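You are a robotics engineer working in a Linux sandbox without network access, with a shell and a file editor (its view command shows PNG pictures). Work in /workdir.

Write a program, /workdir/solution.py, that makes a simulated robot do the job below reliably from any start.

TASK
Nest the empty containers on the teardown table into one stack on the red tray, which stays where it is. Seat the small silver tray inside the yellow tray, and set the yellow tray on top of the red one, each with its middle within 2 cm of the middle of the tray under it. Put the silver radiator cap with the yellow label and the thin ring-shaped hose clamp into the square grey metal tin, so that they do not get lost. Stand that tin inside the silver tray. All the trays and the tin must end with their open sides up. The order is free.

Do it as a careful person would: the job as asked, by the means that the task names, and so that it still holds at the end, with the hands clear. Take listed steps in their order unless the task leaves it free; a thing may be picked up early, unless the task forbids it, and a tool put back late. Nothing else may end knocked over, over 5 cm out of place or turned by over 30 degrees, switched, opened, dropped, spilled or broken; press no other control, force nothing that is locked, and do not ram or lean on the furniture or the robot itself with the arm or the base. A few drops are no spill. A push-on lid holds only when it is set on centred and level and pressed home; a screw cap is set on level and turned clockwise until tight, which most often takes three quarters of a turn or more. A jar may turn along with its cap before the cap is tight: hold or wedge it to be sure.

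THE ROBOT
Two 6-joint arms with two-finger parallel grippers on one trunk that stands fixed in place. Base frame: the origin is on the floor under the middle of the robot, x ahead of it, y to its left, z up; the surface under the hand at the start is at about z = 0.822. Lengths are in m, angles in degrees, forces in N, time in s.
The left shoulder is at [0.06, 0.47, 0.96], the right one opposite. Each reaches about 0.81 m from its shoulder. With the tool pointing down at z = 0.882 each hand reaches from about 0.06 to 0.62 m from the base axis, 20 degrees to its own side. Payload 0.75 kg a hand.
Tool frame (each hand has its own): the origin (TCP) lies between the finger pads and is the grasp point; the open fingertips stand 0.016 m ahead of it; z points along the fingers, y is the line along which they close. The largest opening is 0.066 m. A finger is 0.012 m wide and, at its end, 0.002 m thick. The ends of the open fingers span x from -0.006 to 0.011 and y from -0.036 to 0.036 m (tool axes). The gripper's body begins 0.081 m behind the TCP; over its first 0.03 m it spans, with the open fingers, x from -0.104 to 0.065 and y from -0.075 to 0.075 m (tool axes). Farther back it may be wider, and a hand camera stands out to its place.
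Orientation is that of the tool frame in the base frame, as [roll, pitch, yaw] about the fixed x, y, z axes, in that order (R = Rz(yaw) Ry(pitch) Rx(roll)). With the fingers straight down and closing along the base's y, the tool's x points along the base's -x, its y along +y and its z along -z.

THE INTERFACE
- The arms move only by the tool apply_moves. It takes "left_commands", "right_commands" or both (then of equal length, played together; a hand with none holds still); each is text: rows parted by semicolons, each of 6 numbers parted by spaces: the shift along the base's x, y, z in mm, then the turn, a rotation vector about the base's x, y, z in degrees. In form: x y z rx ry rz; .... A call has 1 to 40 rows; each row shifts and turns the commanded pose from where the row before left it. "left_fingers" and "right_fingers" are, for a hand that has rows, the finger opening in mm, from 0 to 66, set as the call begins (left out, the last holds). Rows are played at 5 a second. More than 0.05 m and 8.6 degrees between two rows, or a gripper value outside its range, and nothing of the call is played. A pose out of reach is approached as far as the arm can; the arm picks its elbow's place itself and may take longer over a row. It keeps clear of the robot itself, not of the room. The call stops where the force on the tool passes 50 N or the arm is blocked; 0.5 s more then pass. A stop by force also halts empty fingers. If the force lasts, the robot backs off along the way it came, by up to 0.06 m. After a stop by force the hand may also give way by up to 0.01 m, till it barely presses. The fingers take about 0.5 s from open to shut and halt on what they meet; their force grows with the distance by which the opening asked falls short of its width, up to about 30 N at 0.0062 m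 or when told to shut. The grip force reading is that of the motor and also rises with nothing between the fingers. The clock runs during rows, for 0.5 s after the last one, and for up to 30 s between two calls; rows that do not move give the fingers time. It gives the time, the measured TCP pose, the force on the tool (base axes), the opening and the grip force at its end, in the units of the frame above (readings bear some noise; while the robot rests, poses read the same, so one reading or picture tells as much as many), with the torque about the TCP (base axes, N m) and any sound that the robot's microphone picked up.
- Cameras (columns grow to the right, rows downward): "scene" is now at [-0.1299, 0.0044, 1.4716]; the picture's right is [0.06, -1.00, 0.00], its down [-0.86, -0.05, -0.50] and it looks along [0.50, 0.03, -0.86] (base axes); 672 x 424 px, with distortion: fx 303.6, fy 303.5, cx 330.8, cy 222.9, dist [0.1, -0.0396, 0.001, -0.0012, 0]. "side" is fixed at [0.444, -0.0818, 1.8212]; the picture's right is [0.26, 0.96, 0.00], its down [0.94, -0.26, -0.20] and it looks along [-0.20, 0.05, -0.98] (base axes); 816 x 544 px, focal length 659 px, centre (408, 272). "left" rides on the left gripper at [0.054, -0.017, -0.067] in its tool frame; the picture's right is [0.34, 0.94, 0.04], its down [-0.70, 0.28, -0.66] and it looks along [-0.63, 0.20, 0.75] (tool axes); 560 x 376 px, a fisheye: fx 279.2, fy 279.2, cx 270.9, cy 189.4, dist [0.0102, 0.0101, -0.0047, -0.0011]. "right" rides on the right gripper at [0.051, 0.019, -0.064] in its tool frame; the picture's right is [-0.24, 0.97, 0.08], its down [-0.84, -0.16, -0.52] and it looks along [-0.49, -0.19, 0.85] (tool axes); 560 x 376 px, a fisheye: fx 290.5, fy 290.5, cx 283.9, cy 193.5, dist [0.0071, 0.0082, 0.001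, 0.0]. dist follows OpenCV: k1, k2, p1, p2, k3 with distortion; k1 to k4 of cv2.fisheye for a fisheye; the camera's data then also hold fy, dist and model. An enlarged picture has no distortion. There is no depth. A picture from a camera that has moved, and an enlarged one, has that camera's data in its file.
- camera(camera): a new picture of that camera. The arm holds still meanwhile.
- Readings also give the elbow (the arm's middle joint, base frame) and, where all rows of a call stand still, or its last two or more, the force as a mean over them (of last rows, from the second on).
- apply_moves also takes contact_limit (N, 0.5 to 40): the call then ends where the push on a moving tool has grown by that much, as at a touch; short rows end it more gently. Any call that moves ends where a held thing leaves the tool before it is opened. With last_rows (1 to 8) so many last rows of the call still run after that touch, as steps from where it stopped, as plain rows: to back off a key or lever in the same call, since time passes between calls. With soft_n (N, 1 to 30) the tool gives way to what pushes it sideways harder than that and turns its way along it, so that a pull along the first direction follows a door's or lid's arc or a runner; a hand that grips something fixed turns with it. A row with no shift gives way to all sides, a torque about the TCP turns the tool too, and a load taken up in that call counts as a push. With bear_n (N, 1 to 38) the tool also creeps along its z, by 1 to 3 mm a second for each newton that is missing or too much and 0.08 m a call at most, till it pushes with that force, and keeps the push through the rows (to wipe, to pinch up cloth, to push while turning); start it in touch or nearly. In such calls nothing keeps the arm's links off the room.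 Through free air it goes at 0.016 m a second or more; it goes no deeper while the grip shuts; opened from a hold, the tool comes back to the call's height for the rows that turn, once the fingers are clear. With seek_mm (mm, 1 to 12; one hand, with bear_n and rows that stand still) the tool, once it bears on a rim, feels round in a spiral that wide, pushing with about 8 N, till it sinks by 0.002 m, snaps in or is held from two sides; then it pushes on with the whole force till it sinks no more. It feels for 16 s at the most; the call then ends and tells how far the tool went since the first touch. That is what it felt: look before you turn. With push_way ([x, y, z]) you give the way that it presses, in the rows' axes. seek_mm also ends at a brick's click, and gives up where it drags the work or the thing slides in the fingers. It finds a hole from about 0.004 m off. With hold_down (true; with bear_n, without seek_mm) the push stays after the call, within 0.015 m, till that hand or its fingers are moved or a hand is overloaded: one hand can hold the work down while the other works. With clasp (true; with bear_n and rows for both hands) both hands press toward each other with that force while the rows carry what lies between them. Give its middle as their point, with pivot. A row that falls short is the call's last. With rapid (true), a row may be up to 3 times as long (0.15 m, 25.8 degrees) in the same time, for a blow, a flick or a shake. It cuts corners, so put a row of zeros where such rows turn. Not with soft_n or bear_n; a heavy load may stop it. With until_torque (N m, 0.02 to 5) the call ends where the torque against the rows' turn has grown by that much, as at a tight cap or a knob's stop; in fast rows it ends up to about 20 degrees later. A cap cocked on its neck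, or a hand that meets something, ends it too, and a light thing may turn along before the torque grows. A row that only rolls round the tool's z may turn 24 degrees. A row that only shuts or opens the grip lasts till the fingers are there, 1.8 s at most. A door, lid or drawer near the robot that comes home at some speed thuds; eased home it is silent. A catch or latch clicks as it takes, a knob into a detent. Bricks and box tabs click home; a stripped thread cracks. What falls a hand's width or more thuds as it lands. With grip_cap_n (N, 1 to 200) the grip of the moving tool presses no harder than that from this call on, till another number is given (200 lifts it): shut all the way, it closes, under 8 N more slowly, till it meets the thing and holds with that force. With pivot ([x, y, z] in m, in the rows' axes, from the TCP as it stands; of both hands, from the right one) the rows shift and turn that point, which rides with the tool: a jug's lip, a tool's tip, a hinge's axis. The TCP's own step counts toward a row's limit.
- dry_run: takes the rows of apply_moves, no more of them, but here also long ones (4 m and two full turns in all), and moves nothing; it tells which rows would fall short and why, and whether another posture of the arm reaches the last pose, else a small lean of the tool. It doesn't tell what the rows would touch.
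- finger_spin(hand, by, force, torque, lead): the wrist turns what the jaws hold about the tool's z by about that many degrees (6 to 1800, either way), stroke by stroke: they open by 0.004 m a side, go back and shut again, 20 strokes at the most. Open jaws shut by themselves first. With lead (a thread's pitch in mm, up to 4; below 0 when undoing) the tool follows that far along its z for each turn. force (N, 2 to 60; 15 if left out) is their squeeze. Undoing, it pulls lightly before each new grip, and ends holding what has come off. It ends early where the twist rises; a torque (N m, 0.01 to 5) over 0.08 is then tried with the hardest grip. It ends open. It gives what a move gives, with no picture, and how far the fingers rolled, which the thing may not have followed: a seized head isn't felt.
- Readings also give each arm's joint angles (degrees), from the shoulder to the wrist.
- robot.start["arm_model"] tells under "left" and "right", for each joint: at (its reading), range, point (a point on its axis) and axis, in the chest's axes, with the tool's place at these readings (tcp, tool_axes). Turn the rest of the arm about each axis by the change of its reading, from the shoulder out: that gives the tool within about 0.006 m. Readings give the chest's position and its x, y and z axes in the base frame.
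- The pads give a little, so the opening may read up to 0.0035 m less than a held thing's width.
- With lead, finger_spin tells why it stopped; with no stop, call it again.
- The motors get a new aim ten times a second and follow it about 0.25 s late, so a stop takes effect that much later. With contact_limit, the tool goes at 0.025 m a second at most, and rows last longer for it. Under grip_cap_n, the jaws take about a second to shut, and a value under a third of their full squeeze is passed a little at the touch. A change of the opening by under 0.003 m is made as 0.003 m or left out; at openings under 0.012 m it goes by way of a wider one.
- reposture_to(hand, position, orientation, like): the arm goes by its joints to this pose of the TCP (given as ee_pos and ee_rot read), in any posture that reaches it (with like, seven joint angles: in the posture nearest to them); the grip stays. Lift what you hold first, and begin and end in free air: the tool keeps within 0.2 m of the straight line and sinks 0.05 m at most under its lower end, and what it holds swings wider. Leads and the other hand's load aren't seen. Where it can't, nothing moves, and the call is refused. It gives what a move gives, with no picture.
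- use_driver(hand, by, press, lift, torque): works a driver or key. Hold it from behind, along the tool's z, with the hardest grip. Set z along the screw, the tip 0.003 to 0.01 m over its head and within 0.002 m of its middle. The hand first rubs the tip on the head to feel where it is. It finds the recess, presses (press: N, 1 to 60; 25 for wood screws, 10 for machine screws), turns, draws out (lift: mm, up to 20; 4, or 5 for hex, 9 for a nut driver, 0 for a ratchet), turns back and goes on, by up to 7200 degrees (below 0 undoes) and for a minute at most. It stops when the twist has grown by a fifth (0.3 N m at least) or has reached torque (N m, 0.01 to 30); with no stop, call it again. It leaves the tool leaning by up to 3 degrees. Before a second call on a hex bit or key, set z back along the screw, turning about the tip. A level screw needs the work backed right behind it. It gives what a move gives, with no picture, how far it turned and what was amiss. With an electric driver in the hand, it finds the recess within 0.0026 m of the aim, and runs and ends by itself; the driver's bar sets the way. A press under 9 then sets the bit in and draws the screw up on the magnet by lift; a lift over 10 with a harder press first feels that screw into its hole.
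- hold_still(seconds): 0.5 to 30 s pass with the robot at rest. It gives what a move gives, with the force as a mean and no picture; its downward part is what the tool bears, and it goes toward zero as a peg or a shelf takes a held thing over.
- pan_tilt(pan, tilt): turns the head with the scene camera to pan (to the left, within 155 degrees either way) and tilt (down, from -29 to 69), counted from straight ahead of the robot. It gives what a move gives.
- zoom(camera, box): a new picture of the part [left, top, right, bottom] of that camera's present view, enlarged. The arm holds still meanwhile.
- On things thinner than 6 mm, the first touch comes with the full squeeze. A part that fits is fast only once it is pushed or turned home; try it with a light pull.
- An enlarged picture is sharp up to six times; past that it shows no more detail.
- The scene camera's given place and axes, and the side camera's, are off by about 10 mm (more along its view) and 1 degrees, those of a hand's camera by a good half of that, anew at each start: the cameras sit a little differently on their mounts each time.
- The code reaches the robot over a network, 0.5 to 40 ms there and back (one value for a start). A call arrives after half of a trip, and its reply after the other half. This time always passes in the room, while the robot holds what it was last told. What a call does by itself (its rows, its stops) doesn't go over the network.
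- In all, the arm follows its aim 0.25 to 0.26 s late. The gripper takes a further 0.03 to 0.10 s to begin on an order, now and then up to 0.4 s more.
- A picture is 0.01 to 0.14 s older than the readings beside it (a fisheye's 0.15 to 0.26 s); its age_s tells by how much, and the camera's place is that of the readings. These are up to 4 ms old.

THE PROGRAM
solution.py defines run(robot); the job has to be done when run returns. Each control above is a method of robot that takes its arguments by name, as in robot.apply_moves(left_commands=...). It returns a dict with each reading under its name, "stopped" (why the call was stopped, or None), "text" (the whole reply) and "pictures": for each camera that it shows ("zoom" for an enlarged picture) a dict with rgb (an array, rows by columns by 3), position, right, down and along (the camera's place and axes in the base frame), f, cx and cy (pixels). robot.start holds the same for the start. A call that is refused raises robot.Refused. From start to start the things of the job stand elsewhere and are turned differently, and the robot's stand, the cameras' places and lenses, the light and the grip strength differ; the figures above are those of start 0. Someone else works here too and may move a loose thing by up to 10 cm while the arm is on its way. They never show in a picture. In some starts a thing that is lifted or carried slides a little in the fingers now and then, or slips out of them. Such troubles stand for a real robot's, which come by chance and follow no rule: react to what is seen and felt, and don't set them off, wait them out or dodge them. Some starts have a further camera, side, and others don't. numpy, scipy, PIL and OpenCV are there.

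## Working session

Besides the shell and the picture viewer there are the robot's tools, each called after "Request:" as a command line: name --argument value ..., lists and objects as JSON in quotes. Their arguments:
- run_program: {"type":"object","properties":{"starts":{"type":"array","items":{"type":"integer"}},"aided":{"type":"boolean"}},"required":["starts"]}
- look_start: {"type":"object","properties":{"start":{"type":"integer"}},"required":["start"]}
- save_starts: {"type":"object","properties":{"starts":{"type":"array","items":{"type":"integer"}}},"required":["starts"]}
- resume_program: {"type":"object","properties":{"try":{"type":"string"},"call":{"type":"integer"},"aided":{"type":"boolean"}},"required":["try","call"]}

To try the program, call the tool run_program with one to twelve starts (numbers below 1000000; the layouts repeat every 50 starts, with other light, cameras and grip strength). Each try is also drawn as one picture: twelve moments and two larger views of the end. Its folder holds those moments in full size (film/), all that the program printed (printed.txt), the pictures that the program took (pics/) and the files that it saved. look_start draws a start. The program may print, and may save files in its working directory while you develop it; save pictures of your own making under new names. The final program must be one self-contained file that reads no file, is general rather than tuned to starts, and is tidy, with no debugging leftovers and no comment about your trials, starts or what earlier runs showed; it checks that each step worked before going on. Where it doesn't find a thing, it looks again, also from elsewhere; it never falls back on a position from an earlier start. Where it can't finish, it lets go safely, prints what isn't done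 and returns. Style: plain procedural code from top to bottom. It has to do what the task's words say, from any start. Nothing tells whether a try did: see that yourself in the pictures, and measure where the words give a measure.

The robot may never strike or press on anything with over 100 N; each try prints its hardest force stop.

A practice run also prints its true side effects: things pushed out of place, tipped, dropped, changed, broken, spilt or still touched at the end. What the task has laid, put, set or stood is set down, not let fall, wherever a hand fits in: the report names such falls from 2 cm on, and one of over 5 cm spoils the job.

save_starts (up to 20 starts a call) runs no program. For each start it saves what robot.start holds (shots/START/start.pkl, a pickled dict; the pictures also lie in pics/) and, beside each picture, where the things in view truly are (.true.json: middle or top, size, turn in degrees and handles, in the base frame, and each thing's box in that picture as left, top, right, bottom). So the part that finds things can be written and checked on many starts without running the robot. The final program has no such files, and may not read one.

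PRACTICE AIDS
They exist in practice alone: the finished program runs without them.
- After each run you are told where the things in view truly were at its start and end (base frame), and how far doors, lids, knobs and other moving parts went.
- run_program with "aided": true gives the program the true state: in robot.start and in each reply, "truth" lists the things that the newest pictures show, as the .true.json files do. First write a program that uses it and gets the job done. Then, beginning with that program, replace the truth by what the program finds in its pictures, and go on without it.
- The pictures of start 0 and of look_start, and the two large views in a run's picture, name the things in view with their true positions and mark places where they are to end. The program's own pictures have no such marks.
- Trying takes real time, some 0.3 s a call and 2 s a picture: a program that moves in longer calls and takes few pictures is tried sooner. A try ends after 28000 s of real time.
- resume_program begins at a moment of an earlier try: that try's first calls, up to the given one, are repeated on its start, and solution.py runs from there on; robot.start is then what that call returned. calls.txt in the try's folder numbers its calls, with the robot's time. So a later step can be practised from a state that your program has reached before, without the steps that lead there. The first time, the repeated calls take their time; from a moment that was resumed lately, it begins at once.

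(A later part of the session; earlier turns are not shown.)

```bash
cd /workdir && ls && wc -l src/*.py && cat build.sh ed.py && cat src/a_geometry.py src/b_shapes.py
```

```text
a.txt
an_mv.py
an_mv2.py
b.txt
build.sh
dev.py
ed.py
errs.pkl
exp_base.py
exp_mv.py
geo.py
inj_parts.py
inj_sag.py
inj_survey.py
mont.py
pics
runs
shots
solution.py
src
src_old
src_v1
src_v2
st.py
start0
summ.py
t1.py
t10.py
t11.py
t12.py
t13.py
t14.py
t15.py
t16.py
t17.py
t18.py
t2.py
t3.py
t4.py
t5.py
t6.py
t7.py
t8.py
t8b.py
t9.pkl
t9.py
tr.sh
trace.py
v
   92 src/a_geometry.py
  178 src/b_shapes.py
  228 src/c_vision.py
  131 src/d_arm.py
  181 src/e_world.py
  158 src/f_plan.py
  288 src/g_act.py
   98 src/h_run.py
 1354 total
cd /workdir; cat src/*.py > solution.py; [ "$1" = final ] || cat trace.py >> solution.py; [ -n "$1" -a -f "$1" ] && cat $1 >> solution.py; python3 -c "import solution" && wc -l solution.py
def sub(f,a,b,n=1):
    f='/workdir/src/'+f if '/' not in f else f
    s=open(f).read(); assert s.count(a)>=1,(f,a); open(f,'w').write(s.replace(a,b) if n==0 else s.replace(a,b,n))
def between(f,a,b,new):
    f='/workdir/src/'+f if '/' not in f else f
    s=open(f).read(); i=s.index(a); j=len(s) if b is None else s.index(b,i+1); open(f,'w').write(s[:i]+new+s[j:])
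"""Puts the cap and the clamp into the tin and nests the trays and the tin on the red tray.

Things are found by fitting edge models to the pictures. Each one is moved by a planned grip and
steered by the cameras. After every move the robot looks again, and does next whatever is not yet
as it should be.
"""
from contextlib import suppress
from functools import cache
from itertools import product
from types import SimpleNamespace

import cv2
import numpy as np
from scipy.spatial.transform import Rotation

MM = 0.001
DEG = np.pi / 180
inv = np.linalg.inv
norm = np.linalg.norm


# ---------------------------------------------------------------------------------------------
# Poses are 4 x 4 matrices; most helpers also take stacks of them. A step is a shift and a
# rotation vector in base axes, and a doubt is the covariance of a step.
# ---------------------------------------------------------------------------------------------

def frame(position=(0, 0, 0), turn=(0, 0, 0)):
    """The pose with this position and rotation vector."""
    position, turn = np.broadcast_arrays(np.asarray(position, float), np.asarray(turn, float))
    stack = position.shape[:-1]
    pose = np.tile(np.eye(4), stack + (1, 1))
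    pose[..., :3, :3] = Rotation.from_rotvec(turn.reshape(-1, 3).copy()).as_matrix().reshape(stack + (3, 3))
    pose[..., :3, 3] = position
    return pose


def level(x, y, z, yaw):
    """An upright pose."""
    x, y, z, yaw = np.broadcast_arrays(x, y, z, yaw)
    return frame(np.stack([x, y, z], -1), np.stack([0 * yaw, 0 * yaw, yaw], -1))


def placed(pose, points):
    return points @ np.swapaxes(pose[..., :3, :3], -1, -2) + pose[..., None, :3, 3]


def raised(pose, height):
    return level(0, 0, height, 0) @ pose


def yaw_of(pose):
    return np.arctan2(pose[..., 1, 0], pose[..., 0, 0])


def tilt_of(pose):
    return np.arccos(np.clip(pose[..., 2, 2], -1, 1))


def miss_of(pose, wanted):
    return norm((pose - wanted)[:3, 3])


def nudged(pose, step):
    """The pose shifted by step[:3] and turned about its own origin by step[3:]."""
    step = np.asarray(step, float)
    result = frame(turn=step[..., 3:]) @ pose
    result[..., :3, 3] = pose[..., :3, 3] + step[..., :3]
    return result


def step_between(first, second):
    """The step that nudges the first pose into the second."""
    turn = Rotation.from_matrix(second[:3, :3] @ first[:3, :3].T).as_rotvec()
    return np.r_[second[:3, 3] - first[:3, 3], turn]


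def straight(first, second, count=9):
    """Poses along the straight way from the first pose to the second."""
    return nudged(first, np.linspace(0, 1, count)[:, None] * step_between(first, second))


def spread(across, up, tilt, yaw):
    """A doubt, from standard deviations in millimetres and degrees."""
    return np.diag(np.square([across * MM, across * MM, up * MM, tilt * DEG, tilt * DEG, yaw * DEG]))


def lever(first, second):
    """Turns a small step of the first pose into that of a second pose which is fixed to it."""
    result = np.eye(6)
    result[:3, 3:] = np.cross(second[:3, 3] - first[:3, 3], np.eye(3))
    return result


# ---------------------------------------------------------------------------------------------
# Shapes. A thing's origin is the middle of its foot. Its "blocks" (lowest and highest corner, in
# the frame "core") fill its body. Its "edges" are short pieces, each of six vectors: the middle,
# half of the run, the normals of the two faces that meet there, a way across the edge, and the
# mix of red, green and blue that grows along that way (all zero where any change counts). It
# looks the same again after a turn by its "period", and the fingertips take it at the height
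# "tips". Shapes are drawn up in millimetres.
# ---------------------------------------------------------------------------------------------

UP = np.array([0.0, 0.0, 1.0])
ANY = np.zeros(3)
BRIGHT = np.ones(3) / 3
RED = np.array([0.5, -0.5, 0.0])
YELLOW = np.array([0.0, 0.6, -0.6])
WALL = 4 * MM


def edge(start, end, faces, way, mix, piece=9):
    count = max(1, round(norm(end - start) / piece))
    half = (end - start) / (2 * count)
    return [[(start + (2 * i + 1) * half) * MM, half * MM, *faces, way, mix] for i in range(count)]


def rectangle(half_x, half_y, z):
    return np.array([[half_x, half_y, z], [-half_x, half_y, z], [-half_x, -half_y, z], [half_x, -half_y, z]])


def circle(radius, z):
    angle = np.arange(24) * 15 * DEG
    return np.stack([radius * np.cos(angle), radius * np.sin(angle), np.full(24, z)], 1)


def sides(loop):
    """Start, end and outward normal of each side of an anticlockwise loop."""
    return [(a, b, np.cross(b - a, UP) / norm(b - a)) for a, b in zip(loop, np.roll(loop, -1, 0))]


def brink(loop, flat, mix):
    """Edges between a flat face and its walls; they count only where they are in silhouette."""
    return [e for a, b, out in sides(loop) for e in edge(a, b, (flat, out), -flat - out, mix)]


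def uprights(loop, height, mix, piece=9):
    walls = sides(loop)
    return [e for (a, _, out), (_, _, before) in zip(walls, walls[-1:] + walls)
            for e in edge(a, a + height * UP, (out, before), -out - before, mix, piece)]


def border(loop, mix, piece=9):
    """Edges round a patch that has more of the mix; they show from anywhere above."""
    return [e for a, b, out in sides(loop) for e in edge(a, b, (UP, -UP), -out, mix, piece)]


def make_shape(edges, blocks=(), size=(0, 0, 0), period=360, tips=0, metal=True):
    return SimpleNamespace(edges=np.array(edges), blocks=np.reshape(blocks, (-1, 2, 3)) * MM, core=np.eye(4),
                           size=np.array(size) * MM, period=period * DEG, tips=tips * MM, metal=metal)


def container(length, width, height, tips, colour=ANY):
    """An open box: a coloured one shows by its outline, a metal one mainly by its shining rim."""
    x, y, wall = length / 2, width / 2, WALL / MM
    rounding, bevel = 0.25, 0.85
    foot = rectangle(x - rounding, y - rounding, rounding)
    if colour.any():
        edges = brink(rectangle(x - rounding, y - rounding, height - rounding), UP, colour)
    else:
        edges = border(rectangle(x - bevel, y - bevel, height - rounding), BRIGHT)
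        edges += border(rectangle(x - wall + bevel, y - wall + bevel, height - rounding), -BRIGHT)
    edges += brink(foot, -UP, colour) + uprights(foot, height - 2 * rounding, colour)
    blocks = [[-x, -y, 0, x, y, wall],
              [-x, -y, 0, wall - x, y, height], [x - wall, -y, 0, x, y, height],
              [-x, -y, 0, x, wall - y, height], [-x, y - wall, 0, x, y, height]]
    return make_shape(edges, blocks, (length, width, height), 90 if length == width else 180, tips, not colour.any())


def radiator_cap():
    """A disc with a label and two ears, standing on its plug."""
    edges = border(circle(19.9, 24.1), ANY) + border(rectangle(13, 6, 25.5), 2 * YELLOW, 4)
    edges += border(circle(21.3, 12.6), ANY) + uprights(circle(21.8, 13.5), 8, ANY, 3)
    edges += border(circle(13, 0), ANY) + uprights(circle(13, 1), 10, ANY, 3)
    edges += [e for e in border(rectangle(31.4, 7.4, 21.3), ANY, 4.5) if abs(e[0][0]) > 24 * MM]
    blocks = [[-32, -8, 17, 32, 8, 21], [-19, -10, 13, 19, 10, 24], [-10, -19, 13, 10, 19, 24],
              [-15, -15, 13, 15, 15, 24], [-10, -10, 0, 10, 10, 13]]
    return make_shape(edges, blocks, (66, 45, 26), 180, 14)


def hose_clamp():
    """A ring with a shining rim; its screw lies toward +x."""
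    edges = border(circle(19.9, 12), BRIGHT) + border(circle(18.4, 12), -BRIGHT) + brink(circle(19.9, 0), -UP, ANY)
    edges += [e for e in border(rectangle(3, 12, 8.5) + [23.5, 2.5, 0], BRIGHT, 3) if e[0][0] > 21 * MM]
    return make_shape(edges, [20, -10, 2, 26, 14, 9], (40, 40, 12), 360, 3)


def ways_to_lie(shape, *ways):
    """The upright shape, and one for each other way: angles about x, y and z, and the fingertips' height."""
    shapes = [shape]
    for *angles, tips in ways:
        core = frame(turn=Rotation.from_euler("XYZ", angles, degrees=True).as_rotvec())
        edges = shape.edges.copy()
        edges[:, :5] = edges[:, :5] @ core[:3, :3].T
        core[:3, 3] = *(-core[:2, 2] * shape.size[2] / 2), -edges[:, 0, 2].min()
        edges[:, 0] += core[:3, 3]
        shapes.append(SimpleNamespace(edges=edges, blocks=shape.blocks.copy(), core=core, period=2 * np.pi, tips=tips * MM,
                                      size=np.r_[shape.size[:2], edges[:, 0, 2].max()], metal=shape.metal))
    return shapes


WAYS = {
    "red tray": ways_to_lie(container(200, 140, 40, 11, RED)),
    "yellow tray": ways_to_lie(container(200, 140, 40, 11, YELLOW), (17, 0, 0, 0), (0, 13, 0, 0)),
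    "silver tray": ways_to_lie(container(130, 100, 28, 10), (23, 0, 0, 0), (0, 19, 0, 0)),
    "tin": ways_to_lie(container(80, 80, 70, 46), (24, 0, 0, 0), (62, 0, 0, 0), (90, 0, 0, 0)),
    "cap": ways_to_lie(radiator_cap(), (180, 0, 0, 4), (56, 0, -28, 4), (56, 0, 0, 4), (56, 0, 28, 4)),
    "clamp": ways_to_lie(hose_clamp()),
}
SHAPES = {name: shapes[0] for name, shapes in WAYS.items()}
PARTS = ("cap", "clamp")
BASES = {"cap": "tin", "clamp": "tin", "yellow tray": "red tray", "silver tray": "yellow tray", "tin": "silver tray"}
FINGERTIP = np.array([4.4, 0, 16]) * MM


def is_tipped(shape):
    return abs(shape.core[2, 2]) < 0.99


def outer_block(shape):
    return shape.size * [[[-0.5, -0.5, 0], [0.5, 0.5, 1]]]


def distance_to(pose, blocks, points):
    """How far each point is from the nearest block; inside one, it is below zero."""
    local = placed(inv(pose), points)[:, None]
    gaps = np.maximum(blocks[:, 0] - local, local - blocks[:, 1])
    return (norm(np.maximum(gaps, 0), axis=-1) + np.minimum(gaps.max(-1), 0)).min(1)


def finger_section(opening, back):
    """Corners of the +y finger this far back from its tip, in the tool frame."""
    front, rear = 9.4 + 0.203 * back, -0.6 - 0.351 * back
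    inner, outer = opening / 2 + 0.13 + 0.093 * back, opening / 2 + 1.72 + 0.423 * min(back, 55)
    if back > 50:
        front = 31
    return np.array([[x, y, 16 - back] for x, y in ((front, inner), (front, outer), (rear, outer), (rear, inner))])


def hand_blocks(opening):
    """Blocks that fill the gripper's body and its fingers, at an opening in millimetres."""
    blocks = [[[-104, -75, -250], [65, 75, -81]]]
    for back in range(0, 96, 8):
        corners = np.r_[finger_section(opening, back), finger_section(opening, back + 8)]
        blocks += [[side.min(0), side.max(0)] for side in (corners, corners * [1, -1, 1])]
    return np.array(blocks) * MM


@cache
def hand_balls(opening):
    """Middles and radii of balls that cover the fingers, the hand's camera and the body's underside."""
    balls = [[52, y, -66, 20] for y in (-18, 18)]
    balls += [[x, y, -91, 14] for x, y in product(range(-96, 64, 17), range(-68, 69, 17))]
    for back, mirror in product(range(0, 96, 6), (1, -1)):
        corners = finger_section(opening, back) * [1, mirror, 1]
        balls += [[*point, 0] for point in (*corners, corners[1:3].mean(0))]
    return np.array(balls) * MM


def finger_shape(opening):
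    """The outline of both fingers' ends."""
    edges = []
    for mirror in (1, -1):
        tip, root = (finger_section(opening, back) * [1, mirror, 1] for back in (0, 40))
        faces = mirror * np.cross(root - tip, np.roll(root, -1, 0) - root)
        faces /= norm(faces, axis=1, keepdims=True)
        for k in range(4):
            edges += edge(tip[k], root[k], (faces[k - 1], faces[k]), -faces[k - 1] - faces[k], -BRIGHT, 4.3)
            edges += edge(tip[k], tip[(k + 1) % 4], (UP, faces[k]), -UP - faces[k], -BRIGHT, 2)
    return make_shape(edges)
```

```bash
cd /workdir && cat src/c_vision.py src/d_arm.py
```

```text
# ---------------------------------------------------------------------------------------------
# Pictures, and fitting shapes to them. A view's "stillness" is each pixel's distance from the
# nearest change since the survey: a thing that has moved is looked for only near changes.
# A fit holds a shape (None where too little of it is in view), its pose, the count of its edges
# in view, how well they match (0 to 1), and the information that the picture gives about the
# pose (an inverse doubt).
# ---------------------------------------------------------------------------------------------

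def make_view(picture):
    pose = frame(picture["position"])
    pose[:3, :3] = Rotation.from_matrix(np.transpose([picture[k] for k in ("right", "down", "along")])).as_matrix()
    image = cv2.GaussianBlur(picture["rgb"].astype(np.float32), (0, 0), 0.6)
    return SimpleNamespace(pose=pose, image=image, size=np.array(image.shape[1::-1]), maps={},
                           focal=np.array([picture["f"], picture.get("fy", picture["f"])]),
                           centre=np.array([picture["cx"], picture["cy"]]),
                           model=picture.get("model"), dist=picture.get("dist"),
                           stillness=np.zeros(image.shape[:2], np.float32))


def project(view, points):
    """The pixels at which points of the base frame show."""
    local = (points - view.pose[:3, 3]) @ view.pose[:3, :3]
    radius, depth = np.hypot(local[..., 0], local[..., 1]) + 1e-9, local[..., 2]
    if view.model == "fisheye":
        angle = np.arctan2(radius, depth)
        scale = angle * np.polyval([*view.dist[::-1], 1], np.minimum(angle, 1.3) ** 2) / radius
    else:
        scale = 1 / np.maximum(depth, MM)
        if view.model == "radial":
            scale = scale * np.polyval([view.dist[1], view.dist[0], 1], (radius * scale) ** 2)
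    return view.focal * local[..., :2] * scale[..., None] + view.centre


def in_picture(view, pixels):
    inside = ((pixels > 3) & (pixels < view.size - 4)).all(-1)
    if view.model == "fisheye":
        inside &= norm((pixels - view.centre) / view.focal, axis=-1) < 1.05
    return inside


def hidden(view, points, bodies):
    """Which points the bodies (pose, blocks, margin) hide from the camera."""
    result = np.zeros(len(points), bool)
    for pose, blocks, margin in bodies:
        start = placed(inv(pose), points)[:, None]
        way = (inv(pose) @ view.pose)[:3, 3] - start + 1e-12
        low, high = (blocks[:, 0] - margin - start) / way, (blocks[:, 1] + margin - start) / way
        enter, leave = np.minimum(low, high).max(-1), np.maximum(low, high).min(-1)
        result |= ((leave > np.maximum(enter, 0)) & (leave < 1)).any(1)
    return result


def facing_edges(view, shape, pose):
    """The edges that would show if the thing were alone in the picture."""
    to_eye = (inv(pose) @ view.pose)[:3, 3] - shape.edges[:, 0]
    edges = shape.edges[(to_eye * shape.edges[:, 2]).sum(1) * (to_eye * shape.edges[:, 3]).sum(1) < 0]
    return edges[~hidden(view, placed(pose, edges[:, 0]), [(pose @ shape.core, shape.blocks, -0.8 * MM)])]


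def visible_edges(view, shape, pose, bodies):
    edges = facing_edges(view, shape, pose)
    middles = placed(pose, edges[:, 0])
    return edges[~hidden(view, middles, bodies) & in_picture(view, project(view, middles))]


def drawn_edges(view, edges, pose):
    """Middle, half run and way across of each edge, in pixels."""
    middle = project(view, placed(pose, edges[:, 0]))
    run = project(view, placed(pose, edges[:, 0] + edges[:, 1])) - middle
    normal = run[:, ::-1] * [1, -1] / (norm(run, axis=1, keepdims=True) + 1e-9)
    way = project(view, placed(pose, edges[:, 0] + MM * edges[:, 4])) - middle
    return middle, run, np.where((way * normal).sum(1, keepdims=True) < 0, -normal, normal)


def sample(image, pixels):
    flat = pixels.reshape(len(pixels), -1, 2).astype(np.float32)
    values = cv2.remap(image, flat, None, cv2.INTER_LINEAR, borderMode=cv2.BORDER_REPLICATE)
    return values.reshape(pixels.shape[:-1] + image.shape[2:])


def changes_across(view, edges, pose, reach):
    """Offsets and strengths (0 to 1) of the picture's sharp changes within reach pixels of each edge."""
    middle, run, normal = drawn_edges(view, edges, pose)
    across = np.arange(-reach - 1, reach + 1.1, 0.5)
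    along = np.linspace(-0.85, 0.85, 7)[:, None] * run[:, None]
    pixels = (middle[:, None] + across[:, None] * normal[:, None])[:, :, None] + along[:, None]
    profile = sample(view.image, pixels).mean(2)
    slope = (profile[:, 2:] - profile[:, :-2]) / (profile.mean((1, 2), keepdims=True) + 20)
    mix = edges[:, None, 5]
    slope = np.where(mix.any(2), np.maximum((slope * mix).sum(2), 0), norm(slope, axis=2) / 3 ** 0.5)
    before, here, after = slope[:, :-2], slope[:, 1:-1], slope[:, 2:]
    peak = (here > before) & (here >= after)
    offsets = across[2:-2] + 0.25 * peak * (after - before) / np.maximum(2 * here - before - after, 1e-9)
    faint = np.maximum(0.035, 0.3 * here.max(1, keepdims=True))
    return middle, normal, offsets, peak * here ** 2 / (here ** 2 + faint ** 2)


def least_edges(shape):
    return 12 if shape.metal else 6


def no_fit(pose):
    return SimpleNamespace(shape=None, pose=pose, count=0, match=0.0, information=np.zeros((6, 6)))


def best_of(fits):
    return max(fits, key=lambda fit: fit.match, default=no_fit(np.eye(4)))


def refine(view, shape, pose, expected, doubt, bodies):
    """Draws the pose onto the nearest edges in the picture, held to the expected pose within the doubt."""
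    for slack in (4, 2, 1, 0.7):
        edges = visible_edges(view, shape, pose, bodies)
        if len(edges) < least_edges(shape):
            return no_fit(expected)
        middle, normal, offsets, strength = changes_across(view, edges, pose, 3 * slack + 1)
        for _ in range(4):
            trials = nudged(pose, np.r_[np.zeros((1, 6)), 1e-5 * np.eye(6)])
            moved = ((project(view, placed(trials, edges[:, 0])) - middle) * normal).sum(-1)
            slopes = (moved[1:] - moved[0]).T / 1e-5
            misses = offsets - moved[0][:, None]
            pull = strength * np.exp(-0.5 * (misses / slack) ** 2)
            miss, weight = misses[np.arange(len(edges)), pull.argmax(1)], pull.max(1)
            information = slopes.T @ (weight[:, None] * slopes)
            gradient = slopes.T @ (weight * miss) - inv(doubt) @ step_between(expected, pose)
            pose = nudged(pose, np.linalg.solve(information + inv(doubt), gradient))
    return SimpleNamespace(shape=shape, pose=pose, count=len(edges), match=weight.mean(), information=information)


def change_maps(view, mix, slack):
    """Nearness (0 to 255) to a sharp rise in the mix, one map for each of 16 directions."""
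    if (mix, slack) in view.maps:
        return view.maps[mix, slack]
    if slack:
        disc = cv2.getStructuringElement(cv2.MORPH_ELLIPSE, (2 * slack + 1, 2 * slack + 1))
        maps = [cv2.GaussianBlur(cv2.dilate(sharp, disc), (0, 0), 0.6 * slack) for sharp in change_maps(view, mix, 0)]
    else:
        image = view.image @ np.float32(mix if any(mix) else BRIGHT)
        light = cv2.blur(view.image @ np.float32(BRIGHT), (9, 9)) + 20
        slope, angle = cv2.cartToPolar(*(cv2.Sobel(image, -1, *order) / (8 * light) for order in ((1, 0), (0, 1))))
        strength = 255 * slope ** 2 / (slope ** 2 + 0.05 ** 2)
        shares = np.cos(np.arange(256) * np.pi / 128 - np.arange(16)[:, None] * np.pi / 8).astype(np.float32)
        shares = (np.maximum(shares, 0) if any(mix) else shares) ** 6
        direction = np.round(angle * 128 / np.pi).astype(int) % 256
        maps = [cv2.blur(np.uint8(strength * share[direction]), (3, 3)) for share in shares]
    view.maps[mix, slack] = np.array(maps)
    return view.maps[mix, slack]


def rough_match(view, edges, pose, pixels, slack):
    """How well the edges, turned much as at the pose, match at each set of pixels."""
    normal = drawn_edges(view, edges, pose)[2]
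    direction = np.round(np.arctan2(normal[:, 1], normal[:, 0]) * 8 / np.pi).astype(int) % 16
    columns, rows = ((pixels[..., k] + 0.5).clip(0, view.size[k] - 1).astype(int) for k in (0, 1))
    total = 0
    for mix in set(map(tuple, edges[:, 5])):
        these = (edges[:, 5] == mix).all(1)
        total += change_maps(view, mix, slack)[direction[these], rows[:, these], columns[:, these]].sum(1)
    return total / (255 * len(edges))


def track(view, shape, expected, doubt, bodies=()):
    """The best fit of the shape within two or three standard deviations of the expected pose."""
    edges = visible_edges(view, shape, expected, bodies)
    if len(edges) < least_edges(shape):
        return no_fit(expected)
    random, root = np.random.default_rng(0), np.linalg.cholesky(doubt).T
    steps = random.normal(size=(4000, 6))
    for slack, jitter in ((5, 0.25), (3, 0.1), (2, 0.04), (2, 0)):
        pixels = project(view, placed(nudged(expected, steps @ root), edges[:, 0]))
        merit = rough_match(view, edges, expected, pixels, slack) - 0.003 * (steps ** 2).sum(1)
        best = steps[np.argsort(-merit)[:100]]
        steps = np.repeat(best, 15, 0) + jitter * random.normal(size=(1500, 6))
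    starts = [expected, *nudged(expected, best[:60:15] @ root)]
    return best_of([refine(view, shape, start, expected, doubt, bodies) for start in starts])


def fit_bias(view, shape, pose):
    """The doubt that is left in the best of fits: most of all in how far away a shining thing is."""
    ray = np.r_[(pose - view.pose)[:3, 3], 0, 0, 0]
    ray *= norm(ray) / 0.25
    return ((1.2 if shape.metal else 0.4) * MM / shape.size[0]) ** 2 * (np.outer(ray, ray) + spread(60, 60, 130, 60))


def vetted(view, fit):
    """Marks a fit down where little shows, where metal would be coloured, or where only parallel lines match."""
    if fit.shape:
        pixels = project(view, placed(fit.pose, fit.shape.edges[:, 0]))
        shown = fit.count / (len(facing_edges(view, fit.shape, fit.pose)) + 1)
        fit.match *= in_picture(view, pixels).mean() * min(1, 4 * shown)
        colours, strengths = sample(view.image, pixels), np.linalg.eigvalsh(fit.information[:3, :3]) + 1
        if is_tipped(fit.shape):
            fit.match *= min(1, 5 * strengths[1] / strengths[2]) * (tilt_of(fit.pose) < 20 * DEG)
        elif fit.shape.metal and np.median(colours.min(1) / (colours.max(1) + 1)) < 0.5:
            fit.match *= 0.5
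    return fit


def grid(x_values, y_values):
    return np.array([[x, y, 0] for x, y in product(x_values, y_values)])


def search(view, shape, middle, reach, bodies=()):
    """The best fits of the shape, turned any way, that stand level with the middle and within reach of it."""
    pixel = norm(middle - view.pose[:3, 3]) / view.focal[0]
    count = int(np.ceil(reach / 0.05))
    tiles = np.linspace(-reach, reach, 2 * count + 1)[1::2]
    inside = np.arange(-reach / count, reach / count, 4 * pixel)
    shifts = grid(inside, inside)
    found = []
    for tile in middle + grid(tiles, tiles):
        pixels = project(view, tile + shifts)
        shown = in_picture(view, pixels) & (sample(view.stillness, pixels) * pixel < shape.size[1] / 2)
        if not shown.any():
            continue
        offsets = pixels[shown] - project(view, tile)
        for pose in level(*tile, np.arange(0, shape.period, 12 * pixel / norm(shape.size[:2]))):
            edges = facing_edges(view, shape, pose)
            merit = rough_match(view, edges, pose, project(view, placed(pose, edges[:, 0])) + offsets[:, None], 3)
            found.append((merit.max(), frame(shifts[shown][merit.argmax()]) @ pose))
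    starts = []
    for _, pose in sorted(found, key=lambda item: -item[0]):
        if len(starts) < 15 and sum(norm((pose - other)[:3, 3]) < 0.02 for other in starts) < 3:
            starts.append(pose)
    doubt = spread(15, 15, 10 if is_tipped(shape) else 1.5, 5)
    return [vetted(view, refine(view, shape, start, start, doubt, bodies)) for start in starts]


# ---------------------------------------------------------------------------------------------
# The arms. Joint angles are the arm's heading, the upper arm's rise, the elbow's bend and the
# wrist's roll, pitch and spin. A hand truly stands off its readings by its "error", a step that
# the cameras keep up to date.
# ---------------------------------------------------------------------------------------------

UPPER_ARM, FOREARM, HAND_LENGTH = 0.30594, 0.3, 0.2
WIDEST_OPENING = 66
DOWNWARD = frame(turn=(0, np.pi, 0))
REST_POSES = {"left": level(0.28, 0.52, 1.1, 0) @ DOWNWARD, "right": level(0.26, -0.58, 1.1, 0) @ DOWNWARD}


class Trouble(Exception):
    """A step did not go as planned."""


class Sagging(Trouble):
    """The load has slid so far that it hangs from the fingertips."""


def heading_of(hand, points):
    return np.arctan2(points[..., 1] - hand.shoulder[1], points[..., 0] - hand.shoulder[0])


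def joints_for(hand, poses):
    wrist = poses[..., :3, 3] - HAND_LENGTH * poses[..., :3, 2]
    heading, span = heading_of(hand, wrist), norm(wrist - hand.shoulder, axis=-1)
    rise = np.arcsin((wrist[..., 2] - hand.shoulder[2]) / span)
    bend = np.arccos(np.clip((span ** 2 - UPPER_ARM ** 2 - FOREARM ** 2) / (2 * UPPER_ARM * FOREARM), -1, 1))
    rise = rise + np.arctan2(FOREARM * np.sin(bend), UPPER_ARM + FOREARM * np.cos(bend))
    local = frame(turn=np.multiply.outer(rise - bend - np.pi / 2, [0, 1, 0])) @ level(0, 0, 0, -heading) @ poses
    roll, spin = np.arctan2(local[..., 1, 2], local[..., 0, 2]), np.arctan2(local[..., 2, 1], -local[..., 2, 0])
    return np.stack([heading, rise, bend, roll, tilt_of(local), spin], -1)


def poses_for(hand, joints):
    heading, rise, bend, roll, pitch, spin = joints.T
    poses = level(*hand.shoulder, heading)
    for swing, length, twist in ((np.pi / 2 - rise, UPPER_ARM, 0), (bend, FOREARM, roll), (pitch, HAND_LENGTH, spin)):
        poses = poses @ frame(turn=np.outer(swing, [0, 1, 0])) @ level(0, 0, length, twist)
    return poses


def read_pose(readings, hand):
    turn = Rotation.from_euler("xyz", readings[hand.name + "_ee_rot"], degrees=True).as_rotvec()
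    return frame(readings[hand.name + "_ee_pos"], turn)


def read_opening(readings, hand):
    return readings[hand.name + "_opening"] / MM


def error_at(hand, poses):
    """The hand's error at these poses: its turn swings round with the arm."""
    turn = level(0, 0, 0, heading_of(hand, poses[..., :3, 3]) - hand.error_heading)[..., :3, :3] @ hand.error[3:]
    return np.concatenate(np.broadcast_arrays(hand.error[:3], turn), -1)


def tool_pose(job, hand):
    reading = read_pose(job.readings, hand)
    return nudged(reading, error_at(hand, reading))


def load_pose(job, hand):
    return tool_pose(job, hand) @ inv(hand.grip)


def joints_to_reach(hand, poses):
    return joints_for(hand, nudged(poses, -error_at(hand, poses)))


def strain(hand, poses):
    """How near these tool poses take the arm to its limits: 0 is at ease, 1 at a limit."""
    _, rise, bend, _, pitch, spin = np.moveaxis(joints_to_reach(hand, poses), -1, 0) / DEG
    return np.max([(20 - rise) / 10, (45 - bend) / 27, (bend - 130) / 20, (pitch - 105) / 18, (30 - pitch) / 15,
                   (abs(spin) - 100) / 65], 0).clip(0)


def within_reach(hand, pose):
    """The pose, with the hand leaning toward the shoulder no more than it has to."""
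    axis = level(0, 0, 0, heading_of(hand, pose[:3, 3]))[:3, 1]
    poses = nudged(pose, np.outer(np.arange(0, 40, 0.25) * DEG, np.r_[0, 0, 0, -axis]))
    return poses[np.maximum(strain(hand, poses), 1).argmin()]


def play(job, hand, rows, opening=None):
    """Plays rows of steps and lets the hand come to rest."""
    rows = np.r_[np.reshape(rows, (-1, 6)), np.zeros((2, 6))] / [MM, MM, MM, DEG, DEG, DEG]
    fingers = {} if opening is None else {hand.name + "_fingers": round(min(float(opening), WIDEST_OPENING), 1)}
    for part in np.array_split(rows, len(rows) // 40 + 1):
        text = "; ".join(" ".join(f"{value:.3f}" for value in row) for row in part)
        try:
            job.readings.update(job.robot.apply_moves(**{hand.name + "_commands": text}, **fingers))
        except job.robot.Refused as refusal:
            raise Trouble(f"a move of the {hand.name} arm was refused: {refusal}") from refusal
        if job.readings["stopped"]:
            hand.ways = np.zeros(6)
            raise Trouble(job.readings["stopped"])


def move(job, hand, poses, opening=None, pace=1.0):
    """Takes the tool smoothly through the poses, leading each joint by what its friction holds back."""
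    start = read_pose(job.readings, hand)
    corners = np.array([joints_for(hand, start), *(joints_to_reach(hand, within_reach(hand, p)) for p in poses)])
    path = np.concatenate([np.linspace(first, second, 12) for first, second in zip(corners, corners[1:])])
    tools = poses_for(hand, path)
    steps = np.array([step_between(first, second) for first, second in zip(tools, tools[1:])])
    progress = np.r_[0, np.cumsum(np.maximum(norm(steps[:, :3], axis=1) / 0.02, norm(steps[:, 3:], axis=1) / (5 * DEG)))]
    moments = progress[-1] * (1 - np.cos(np.linspace(0, np.pi, int(1.6 * progress[-1] / pace) + 4))) / 2
    path = np.transpose([np.interp(moments, progress, joint) for joint in path.T])
    aims, anchor = [], path[0]
    for joints, tool in zip(path, poses_for(hand, path)):
        moving = abs(joints - anchor) > 0.06 * DEG
        hand.ways, anchor = np.where(moving, np.sign(joints - anchor), hand.ways), np.where(moving, joints, anchor)
        arm_of_weight = norm((tool[:3, 3] - 0.7 * HAND_LENGTH * tool[:3, 2] - hand.shoulder)[:2])
        aims.append(joints + hand.ways * np.array([0.17, 2.25 * arm_of_weight, 0.25, 0.17, 0.23, 0.17]) * DEG)
    aims = poses_for(hand, np.array(aims))
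    strangeness = min(1, norm(corners[-1] - corners[0]) / (60 * DEG))
    hand.doubt = (1 - strangeness) * hand.doubt + strangeness * spread(8, 8, 1.5, 2) * (1 + min(job.setbacks, 2))
    play(job, hand, [step_between(first, second) for first, second in zip(aims, aims[1:])], opening)


def move_straight(job, hand, pose, pace=0.5):
    move(job, hand, straight(tool_pose(job, hand), pose)[1:], pace=pace)


def overhead(job, pose):
    """The tool pose, raised to where the fingers clear all that stands on the table."""
    return raised(pose, max(job.table + 0.175 - pose[2, 3], 0))
```

```bash
cd /workdir && cat src/e_world.py src/f_plan.py
```

```text
# ---------------------------------------------------------------------------------------------
# The table as the scene camera shows it. job.poses holds the things whose place is known, and
# job.clutter how high other things may stand on each cell of a map (below zero off the table).
# ---------------------------------------------------------------------------------------------

CELL = 2 * MM
MAP_X, MAP_Y = np.arange(0.15, 0.9, CELL), np.arange(-0.7, 0.7, CELL)
TABLE_GUESS = 0.822
WIDE, CLOSE = 2.6, 5.5
LIKELY, FOUND, SURE = 0.4, 0.5, 0.6


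def aim_head(job, pan, tilt):
    job.robot.pan_tilt(pan=pan, tilt=tilt)
    job.scene = make_view(job.robot.camera(camera="scene")["pictures"]["scene"])


def zoom_on(job, point, factor):
    half = job.scene.size / (2 * factor)
    middle = np.clip(project(job.scene, placed(inv(job.levelling), point[None]))[0], half, job.scene.size - half)
    box = [int(value) for value in (*(middle - half), *(middle + half))]
    view = make_view(job.robot.zoom(camera="scene", box=box)["pictures"]["zoom"])
    view.pose = job.levelling @ view.pose
    return view


def overview(job):
    """Three views that cover the table, always of the same parts of the scene camera's picture."""
    views = [zoom_on(job, point, WIDE) for point in placed(job.levelling, grid([0.47], [0.3, -0.35, 0]) + TABLE_GUESS * UP)]
    for view, first in zip(views, job.first_views):
        same = abs(cv2.GaussianBlur(view.image - first.image, (0, 0), 2)).max(2) < 12
        view.stillness = cv2.distanceTransform(np.uint8(same), cv2.DIST_L2, 3).clip(0, 1000)
    return views


def body_of(name, pose, margin=0.0):
    return pose @ SHAPES[name].core, SHAPES[name].blocks, margin


def screens(job, name):
    """The bodies that may hide this thing from a camera."""
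    bodies = [body_of(other, pose) for other, pose in job.poses.items() if other != name]
    for hand in job.hands:
        bodies.append((tool_pose(job, hand), hand_blocks(read_opening(job.readings, hand)), 0))
        if hand.load not in (None, name):
            bodies.append(body_of(hand.load, load_pose(job, hand), MM))
    return bodies


def settled(job, name, view, pose):
    """The pose, made level and exact in height where a metal thing stands flat on a known face."""
    faces = [job.table]
    for other, under in job.poses.items():
        size = SHAPES[other].size
        if (abs((inv(under) @ pose)[:2, 3]) < size[:2] / 2).all():
            if SHAPES[name].size[0] < 0.9 * size[0]:
                faces.append(under[2, 3] + WALL)
            elif other == BASES.get(name):
                faces.append(under[2, 3] + size[2])
    nearest = min(faces, key=lambda height: abs(height - pose[2, 3]))
    if not SHAPES[name].metal or tilt_of(pose) > 6 * DEG or abs(nearest - pose[2, 3]) > 0.025:
        return pose
    face, height = max(height for height in faces if height < nearest + 1.5 * WALL), SHAPES[name].size[2]
    eye = view.pose[:3, 3]
    ray = pose[:3, 3] + height * pose[:3, 2] - eye
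    return level(*(eye + ray * (face + height - eye[2]) / ray[2] - height * UP), yaw_of(pose))


def note_place(job, name, view, fit):
    """A part is handled as it lies, while a container keeps its upright shape."""
    SHAPES[name] = fit.shape if name in PARTS else WAYS[name][0]
    job.poses[name] = settled(job, name, view, fit.pose @ fit.shape.core @ inv(SHAPES[name].core))


def close_fit(job, name, shape, guess):
    """A close view of the thing near the guessed pose, and the best fit in it; the guess is favoured."""
    bodies = screens(job, name)
    view = zoom_on(job, guess[:3, 3] + shape.size[2] / 2 * UP, CLOSE if shape.metal else 0.85 * CLOSE)
    near = best_of([vetted(view, track(view, shape, guess, doubt, bodies))
                    for doubt in (spread(3, 3, 1, 2), spread(12, 12, 5, 5))])
    other = best_of([fit for way in WAYS[name] for fit in search(view, way, guess[:3, 3], 0.02, bodies)])
    view.maps.clear()
    better = other.match > near.match and (other.match * other.count > near.match * near.count or near.match <= FOUND)
    return view, other if better else near


def search_views(job, name, views, shapes, rises):
    """The best fit of these shapes at these heights over the table, each good guess checked in a close view."""
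    bodies = screens(job, name)
    guesses = [fit for view, shape, rise in product(views, shapes, rises)
               for fit in search(view, shape, np.array([0.45, 0, job.table + rise]), 0.7, bodies) if fit.shape]
    checked = [(None, best_of([]))]
    while guesses and len(checked) < 6 and checked[-1][1].match < SURE:
        guess = best_of(guesses)
        checked.append(close_fit(job, name, guess.shape, guess.pose))
        guesses = [other for other in guesses if miss_of(other.pose, guess.pose) > 0.03]
    return max(checked, key=lambda pair: pair[1].match)


def search_table(job, name, views):
    """Looks for the thing upright on the table and then lying in any way, also on other things."""
    view, fit = search_views(job, name, views, WAYS[name][:1], [0])
    return (view, fit) if fit.match > FOUND else search_views(job, name, views, WAYS[name], [0, 0.04, 0.08])


def locate(job, name):
    """Tells whether the scene camera finds the thing: first where it should be, then anywhere."""
    view, fit = close_fit(job, name, SHAPES[name], job.poses[name]) if name in job.poses else (None, best_of([]))
    if fit.match <= FOUND:
        view, fit = search_table(job, name, overview(job))
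    if fit.match > FOUND:
        note_place(job, name, view, fit)
    return fit.match > FOUND


def morph(image, operation, radius):
    return cv2.morphologyEx(image, operation, cv2.getStructuringElement(cv2.MORPH_ELLIPSE, (2 * radius + 1,) * 2))


def map_clutter(job, views):
    """Maps what is neither bare table nor a known thing, and how high it can be at the most."""
    cells = (grid(MAP_X, MAP_Y) + job.table * UP).reshape(len(MAP_X), len(MAP_Y), 3)
    top = np.zeros(cells.shape, np.float32)
    for view in views:
        pixels = project(view, cells)
        top = np.where(in_picture(view, pixels)[..., None], sample(view.image, pixels), top)
    bodies = [(pose, outer_block(SHAPES[name]), 4 * MM) for name, pose in job.poses.items()]
    known = hidden(views[0], cells.reshape(-1, 3), bodies).reshape(cells.shape[:2])
    known = morph(np.uint8(known), cv2.MORPH_DILATE, 3) > 0
    tone = np.log(morph(top, cv2.MORPH_CLOSE, 3) + 10)
    tone -= np.median(tone[(morph(np.uint8(known), cv2.MORPH_DILATE, 20) > 0) & ~known], 0)
    light = tone.mean(2)
    odd = (morph(light, cv2.MORPH_GRADIENT, 1) > 0.15) | (norm(tone - light[..., None], axis=2) > 0.16)
    odd = (odd | (light > 0.45) | (light < -0.6)) & ~known
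    regions = cv2.connectedComponents(np.uint8((morph(np.uint8(odd), cv2.MORPH_CLOSE, 7) == 0) | known))[1]
    covered = morph(np.uint8(~np.isin(regions, regions[known])), cv2.MORPH_OPEN, 2) > 0
    ahead = abs(MAP_Y) < 0.35
    front_edge = np.polyval(np.polyfit(MAP_Y[ahead], MAP_X[covered.argmin(0)][ahead], 1), MAP_Y)
    gaps = np.min([distance_to(pose, blocks, cells.reshape(-1, 3)) for pose, blocks, _ in bodies], 0)
    beside_clutter = morph(np.uint8(covered & (cells[..., 0] > front_edge + 0.03)), cv2.MORPH_DILATE, 20) > 0
    covered |= known & beside_clutter & (gaps.reshape(known.shape) > 0.015)
    job.clutter = np.zeros(known.shape)
    eye, column = views[0].pose[:3, 3], covered
    for height in np.arange(0, 0.14, 0.01):
        column = column & map_values(covered, eye + (cells - eye) / (1 - height / (eye[2] - job.table)))
        job.clutter += 0.01 * column
    job.clutter[cells[..., 0] < front_edge + 0.01] = -1


def map_values(values, points):
    rows = np.clip((points[..., 0] - MAP_X[0]) / CELL + 0.5, 0, len(MAP_X) - 1).astype(int)
    columns = np.clip((points[..., 1] - MAP_Y[0]) / CELL + 0.5, 0, len(MAP_Y) - 1).astype(int)
    return values[rows, columns]


def survey(job):
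    """Finds the things, and takes the table's plane and the things' exact sizes from their feet."""
    views = job.first_views = overview(job)
    for name in SHAPES:
        fit = search_table(job, name, views)[1]
        if fit.match > FOUND and (name in PARTS or not is_tipped(fit.shape)):
            SHAPES[name], job.poses[name] = fit.shape, fit.pose
    if len(job.poses) < 3:
        raise Trouble("the things are not in view")
    feet = np.array([pose[:3, 3] for pose in job.poses.values()])
    middle = feet.mean(0)
    x_slope, y_slope = np.linalg.lstsq(np.r_[(feet - middle)[:, :2], 0.15 * np.eye(2)],
                                       np.r_[(feet - middle)[:, 2], 0, 0], rcond=None)[0]
    job.table = middle[2]
    job.levelling = frame(middle, (-y_slope, x_slope, 0)) @ frame(-middle)
    for view in views:
        view.pose = job.levelling @ view.pose
    eye = views[0].pose[:3, 3]
    for name, foot in zip(job.poses, placed(job.levelling, feet)):
        scale = (job.table - eye[2]) / (foot[2] - eye[2])
        job.poses[name] = level(*(eye + scale * (foot - eye)), yaw_of(job.poses[name]))
        for shape in WAYS[name]:
            for lengths in (shape.size, shape.blocks, shape.edges[:, :2], shape.core[:3, 3]):
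                lengths *= scale
    map_clutter(job, views)

# ---------------------------------------------------------------------------------------------
# Planning. A grip is the tool's pose in the thing's frame, and a goal is a pose for the thing.
# Both come as a stack of poses with a cost for each; the plan of least cost is taken.
# ---------------------------------------------------------------------------------------------

RELAY_COST, HIGHEST_COST = 2.5, 30
CLEARANCE, STAGE = 0.032, 0.04


def grip_width(name):
    """In millimetres: a part is gripped across its body, a container by a wall."""
    return (SHAPES[name].size[1] if name in PARTS else WALL) / MM


def taking_opening(name):
    return grip_width(name) + 14


def leaving_opening(name):
    return grip_width(name) + (4 if name in PARTS else 13)


def as_choices(pairs):
    poses, costs = zip(*pairs)
    return SimpleNamespace(poses=np.array(poses), costs=np.array(costs, float), crowding={})


def grips_for(name):
    """The fingers come from above, and may lean along the faces that they press on."""
    shape = SHAPES[name]
    if name in PARTS:
        skews = (0,) if is_tipped(shape) else (0, -12, 12, -25, 25, -40, 40) if name == "cap" else (0, -22, 22, -45, 45)
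        holds = [(0, 0, side + skew, (skew / 35) ** 2) for side, skew in product((0, 180), skews)]
    else:
        x, y = (shape.size[:2] - WALL) / 2
        holds = [(side * x, 0, heading, 0) for side, heading in product((1, -1), (90, 270))]
        holds += [(0, side * y, heading, 0) for side, heading in product((1, -1), (0, 180))]
    return as_choices([(level(x, y, shape.tips, heading * DEG) @ frame(turn=(0, (180 - lean) * DEG, 0)) @ frame(-FINGERTIP),
                        cost + (abs(lean) / 28) ** 3) for (x, y, heading, cost), lean in product(holds, range(-49, 50, 7))])


def goals_for(job, name, base):
    """Where the thing may end, with the thing under it at the pose base."""
    if name in PARTS:
        return as_choices([(base @ level(0, 0, 0.045, yaw * DEG), 0) for yaw in np.arange(0, 360, 22.5)])
    if name == "tin":
        return as_choices([(base @ level(0, 0, WALL, yaw * DEG), 0) for yaw in range(0, 360, 90)])
    if name == "silver tray":
        return as_choices([(base @ level(0, shift * MM, WALL, yaw * DEG), (shift / 9) ** 2)
                           for yaw, shift in product((0, 180), (0, -7, 7))])
    # Trays of one size are set a little askew, so that all four walls bear the upper one.
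    goals = as_choices([(base @ level(0, 0, SHAPES["red tray"].size[2], yaw * DEG), 4 * abs(np.sin(yaw * DEG)))
                        for yaw in range(0, 360, 10) if yaw % 180])
    for later in ("silver tray", "tin"):
        grips = grips_for(later)
        tools = raised(goals.poses, SHAPES[name].size[2] + 0.025)[:, None] @ grips.poses
        goals.costs += np.min([reach_cost(hand, tools) + grips.costs for hand in job.hands], (0, 2)).clip(0, 20)
    return goals


def reach_cost(hand, poses):
    values = strain(hand, poses)
    return np.where(values < 1, values ** 2, np.inf)


def crowding_cost(job, poses, points, radii=0.0):
    """The cost of having balls at these points, among the things at these poses and the clutter."""
    room = min((distance_to(*body_of(name, pose)[:2], points) - radii).min() for name, pose in poses.items())
    heights = points[:, 2] - radii - job.table
    if min(room, heights.min() + 3 * MM) < 0:
        return np.inf
    return 2 * max(1 - room / (7 * MM), 0) ** 2 + min(0.5 * (heights < map_values(job.clutter, points) - 5 * MM).sum(), 4)


def hand_crowding(job, poses, tool, opening):
    balls = hand_balls(opening)
    return crowding_cost(job, poses, placed(tool, balls[:, :3]), balls[:, 3])


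def carried(poses, height):
    return level(poses[..., 0, 3], poses[..., 1, 3], height, yaw_of(poses))


def carry_heights(job, name, start, goal):
    """Heights of the thing's foot along its way: it rises no sooner than it must to clear what comes."""
    way = straight(start, goal, max(4, 2 + int(miss_of(start, goal) / STAGE)))[:, :3, 3]
    radius = norm(SHAPES[name].size[:2]) / 2 + norm(way[1] - way[0]) + 0.02
    tops = np.full(len(way), start[2, 3] + 0.02 * np.sin(tilt_of(start)))
    for other, pose in job.poses.items():
        shape, way[:, 2] = SHAPES[other], pose[2, 3]
        near = (other != name) & (distance_to(pose, outer_block(shape), way) < radius)
        tops = np.maximum(tops, near * placed(pose, shape.edges[:, 0])[:, 2].max())
    return np.maximum.accumulate(tops) + CLEARANCE


def carry_way(start, goal, heights):
    return carried(straight(carried(start, 0), carried(goal, 0), len(heights)), heights)


def plan_move(job, name, start, goals, hands, grips, limit):
    """The cheapest hand, grip and goal that take the thing from the start, if they cost under the limit."""
    heights = carry_heights(job, name, start, goals.poses[0])
    ends = [start, carried(start, heights[0]), goals.poses[:, None], carried(goals.poses, heights[-1])[:, None]]
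    turning = 0.3 * (1 - np.cos(yaw_of(goals.poses) - yaw_of(start)))
    costs = np.array([sum(reach_cost(hand, end @ grips.poses) for end in ends) for hand in hands])
    costs += grips.costs + (goals.costs + turning)[:, None]
    others = {other: pose for other, pose in job.poses.items() if other != name}
    best = None
    for h, g, k in zip(*np.unravel_index(np.argsort(costs, axis=None), costs.shape)):
        hand, goal, grip, cost = hands[h], goals.poses[g], grips.poses[k], costs[h, g, k]
        if cost >= limit:
            break
        key = (goal @ grip).tobytes()
        if key not in goals.crowding:
            goals.crowding[key] = (hand_crowding(job, others, goal @ grip, leaving_opening(name))
                                   + crowding_cost(job, others, placed(raised(goal, 0.01), SHAPES[name].edges[:, 0])))
        cost += goals.crowding[key]
        if cost < limit:
            cost += reach_cost(hand, carry_way(start, goal, heights) @ grip).max()
        if cost < limit:
            best = SimpleNamespace(name=name, hand=hand, grip=grip, goal=goal, heights=heights, base=BASES[name], cost=cost)
            limit = cost
    return best


def free_spots(job, name):
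    """Poses on the bare table at which the thing has room all round, with a cost for little room."""
    cells, free = grid(MAP_X, MAP_Y), job.clutter == 0
    for other, pose in job.poses.items():
        if other != name:
            free &= distance_to(pose, outer_block(SHAPES[other]), cells + pose[2, 3] * UP).reshape(free.shape) > CELL
    random, (x, y) = np.random.default_rng(0), SHAPES[name].size[:2] / 2
    spots = level(*random.uniform((0.28, -0.45, job.table, -np.pi), (0.56, 0.4, job.table, np.pi), (60000, 4)).T)
    rooms = cv2.distanceTransform(np.uint8(free), cv2.DIST_L2, 5) * CELL
    for count in (3, 15):
        room = map_values(rooms, placed(spots, grid(np.linspace(-x, x, count), np.linspace(-y, y, count)))).min(1)
        spots, room = spots[room > 5 * MM], room[room > 5 * MM]
    return list(zip(spots, 4 * np.maximum(1 - room / 0.025, 0) ** 2))[:800]


def plan_transfer(job, name, start, hands, grips):
    """A move onto the thing's base or, where that is hard, to a spot from which it is easier; else None."""
    goals = goals_for(job, name, job.poses[BASES[name]])
    goals.costs -= goals.costs.min()
    best = plan_move(job, name, start, goals, hands, grips, HIGHEST_COST)
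    new_grips, relay_cost = grips_for(name), RELAY_COST * (1 + 4 * job.relays.count(name))
    others = {other: pose for other, pose in job.poses.items() if other != name}
    for spot, spot_cost in free_spots(job, name):
        limit = (best.cost if best else HIGHEST_COST) - relay_cost
        first = limit > spot_cost and plan_move(job, name, start, as_choices([(spot, spot_cost)]), hands, grips, limit)
        second = first and plan_move(job, name, spot, goals, job.hands, new_grips, limit - first.cost)
        if second:
            cost = first.cost + second.cost + hand_crowding(job, others, spot @ second.grip, taking_opening(name))
            if cost < limit:
                best = SimpleNamespace(**{**vars(first), "cost": cost + relay_cost, "base": None})
    return best
```

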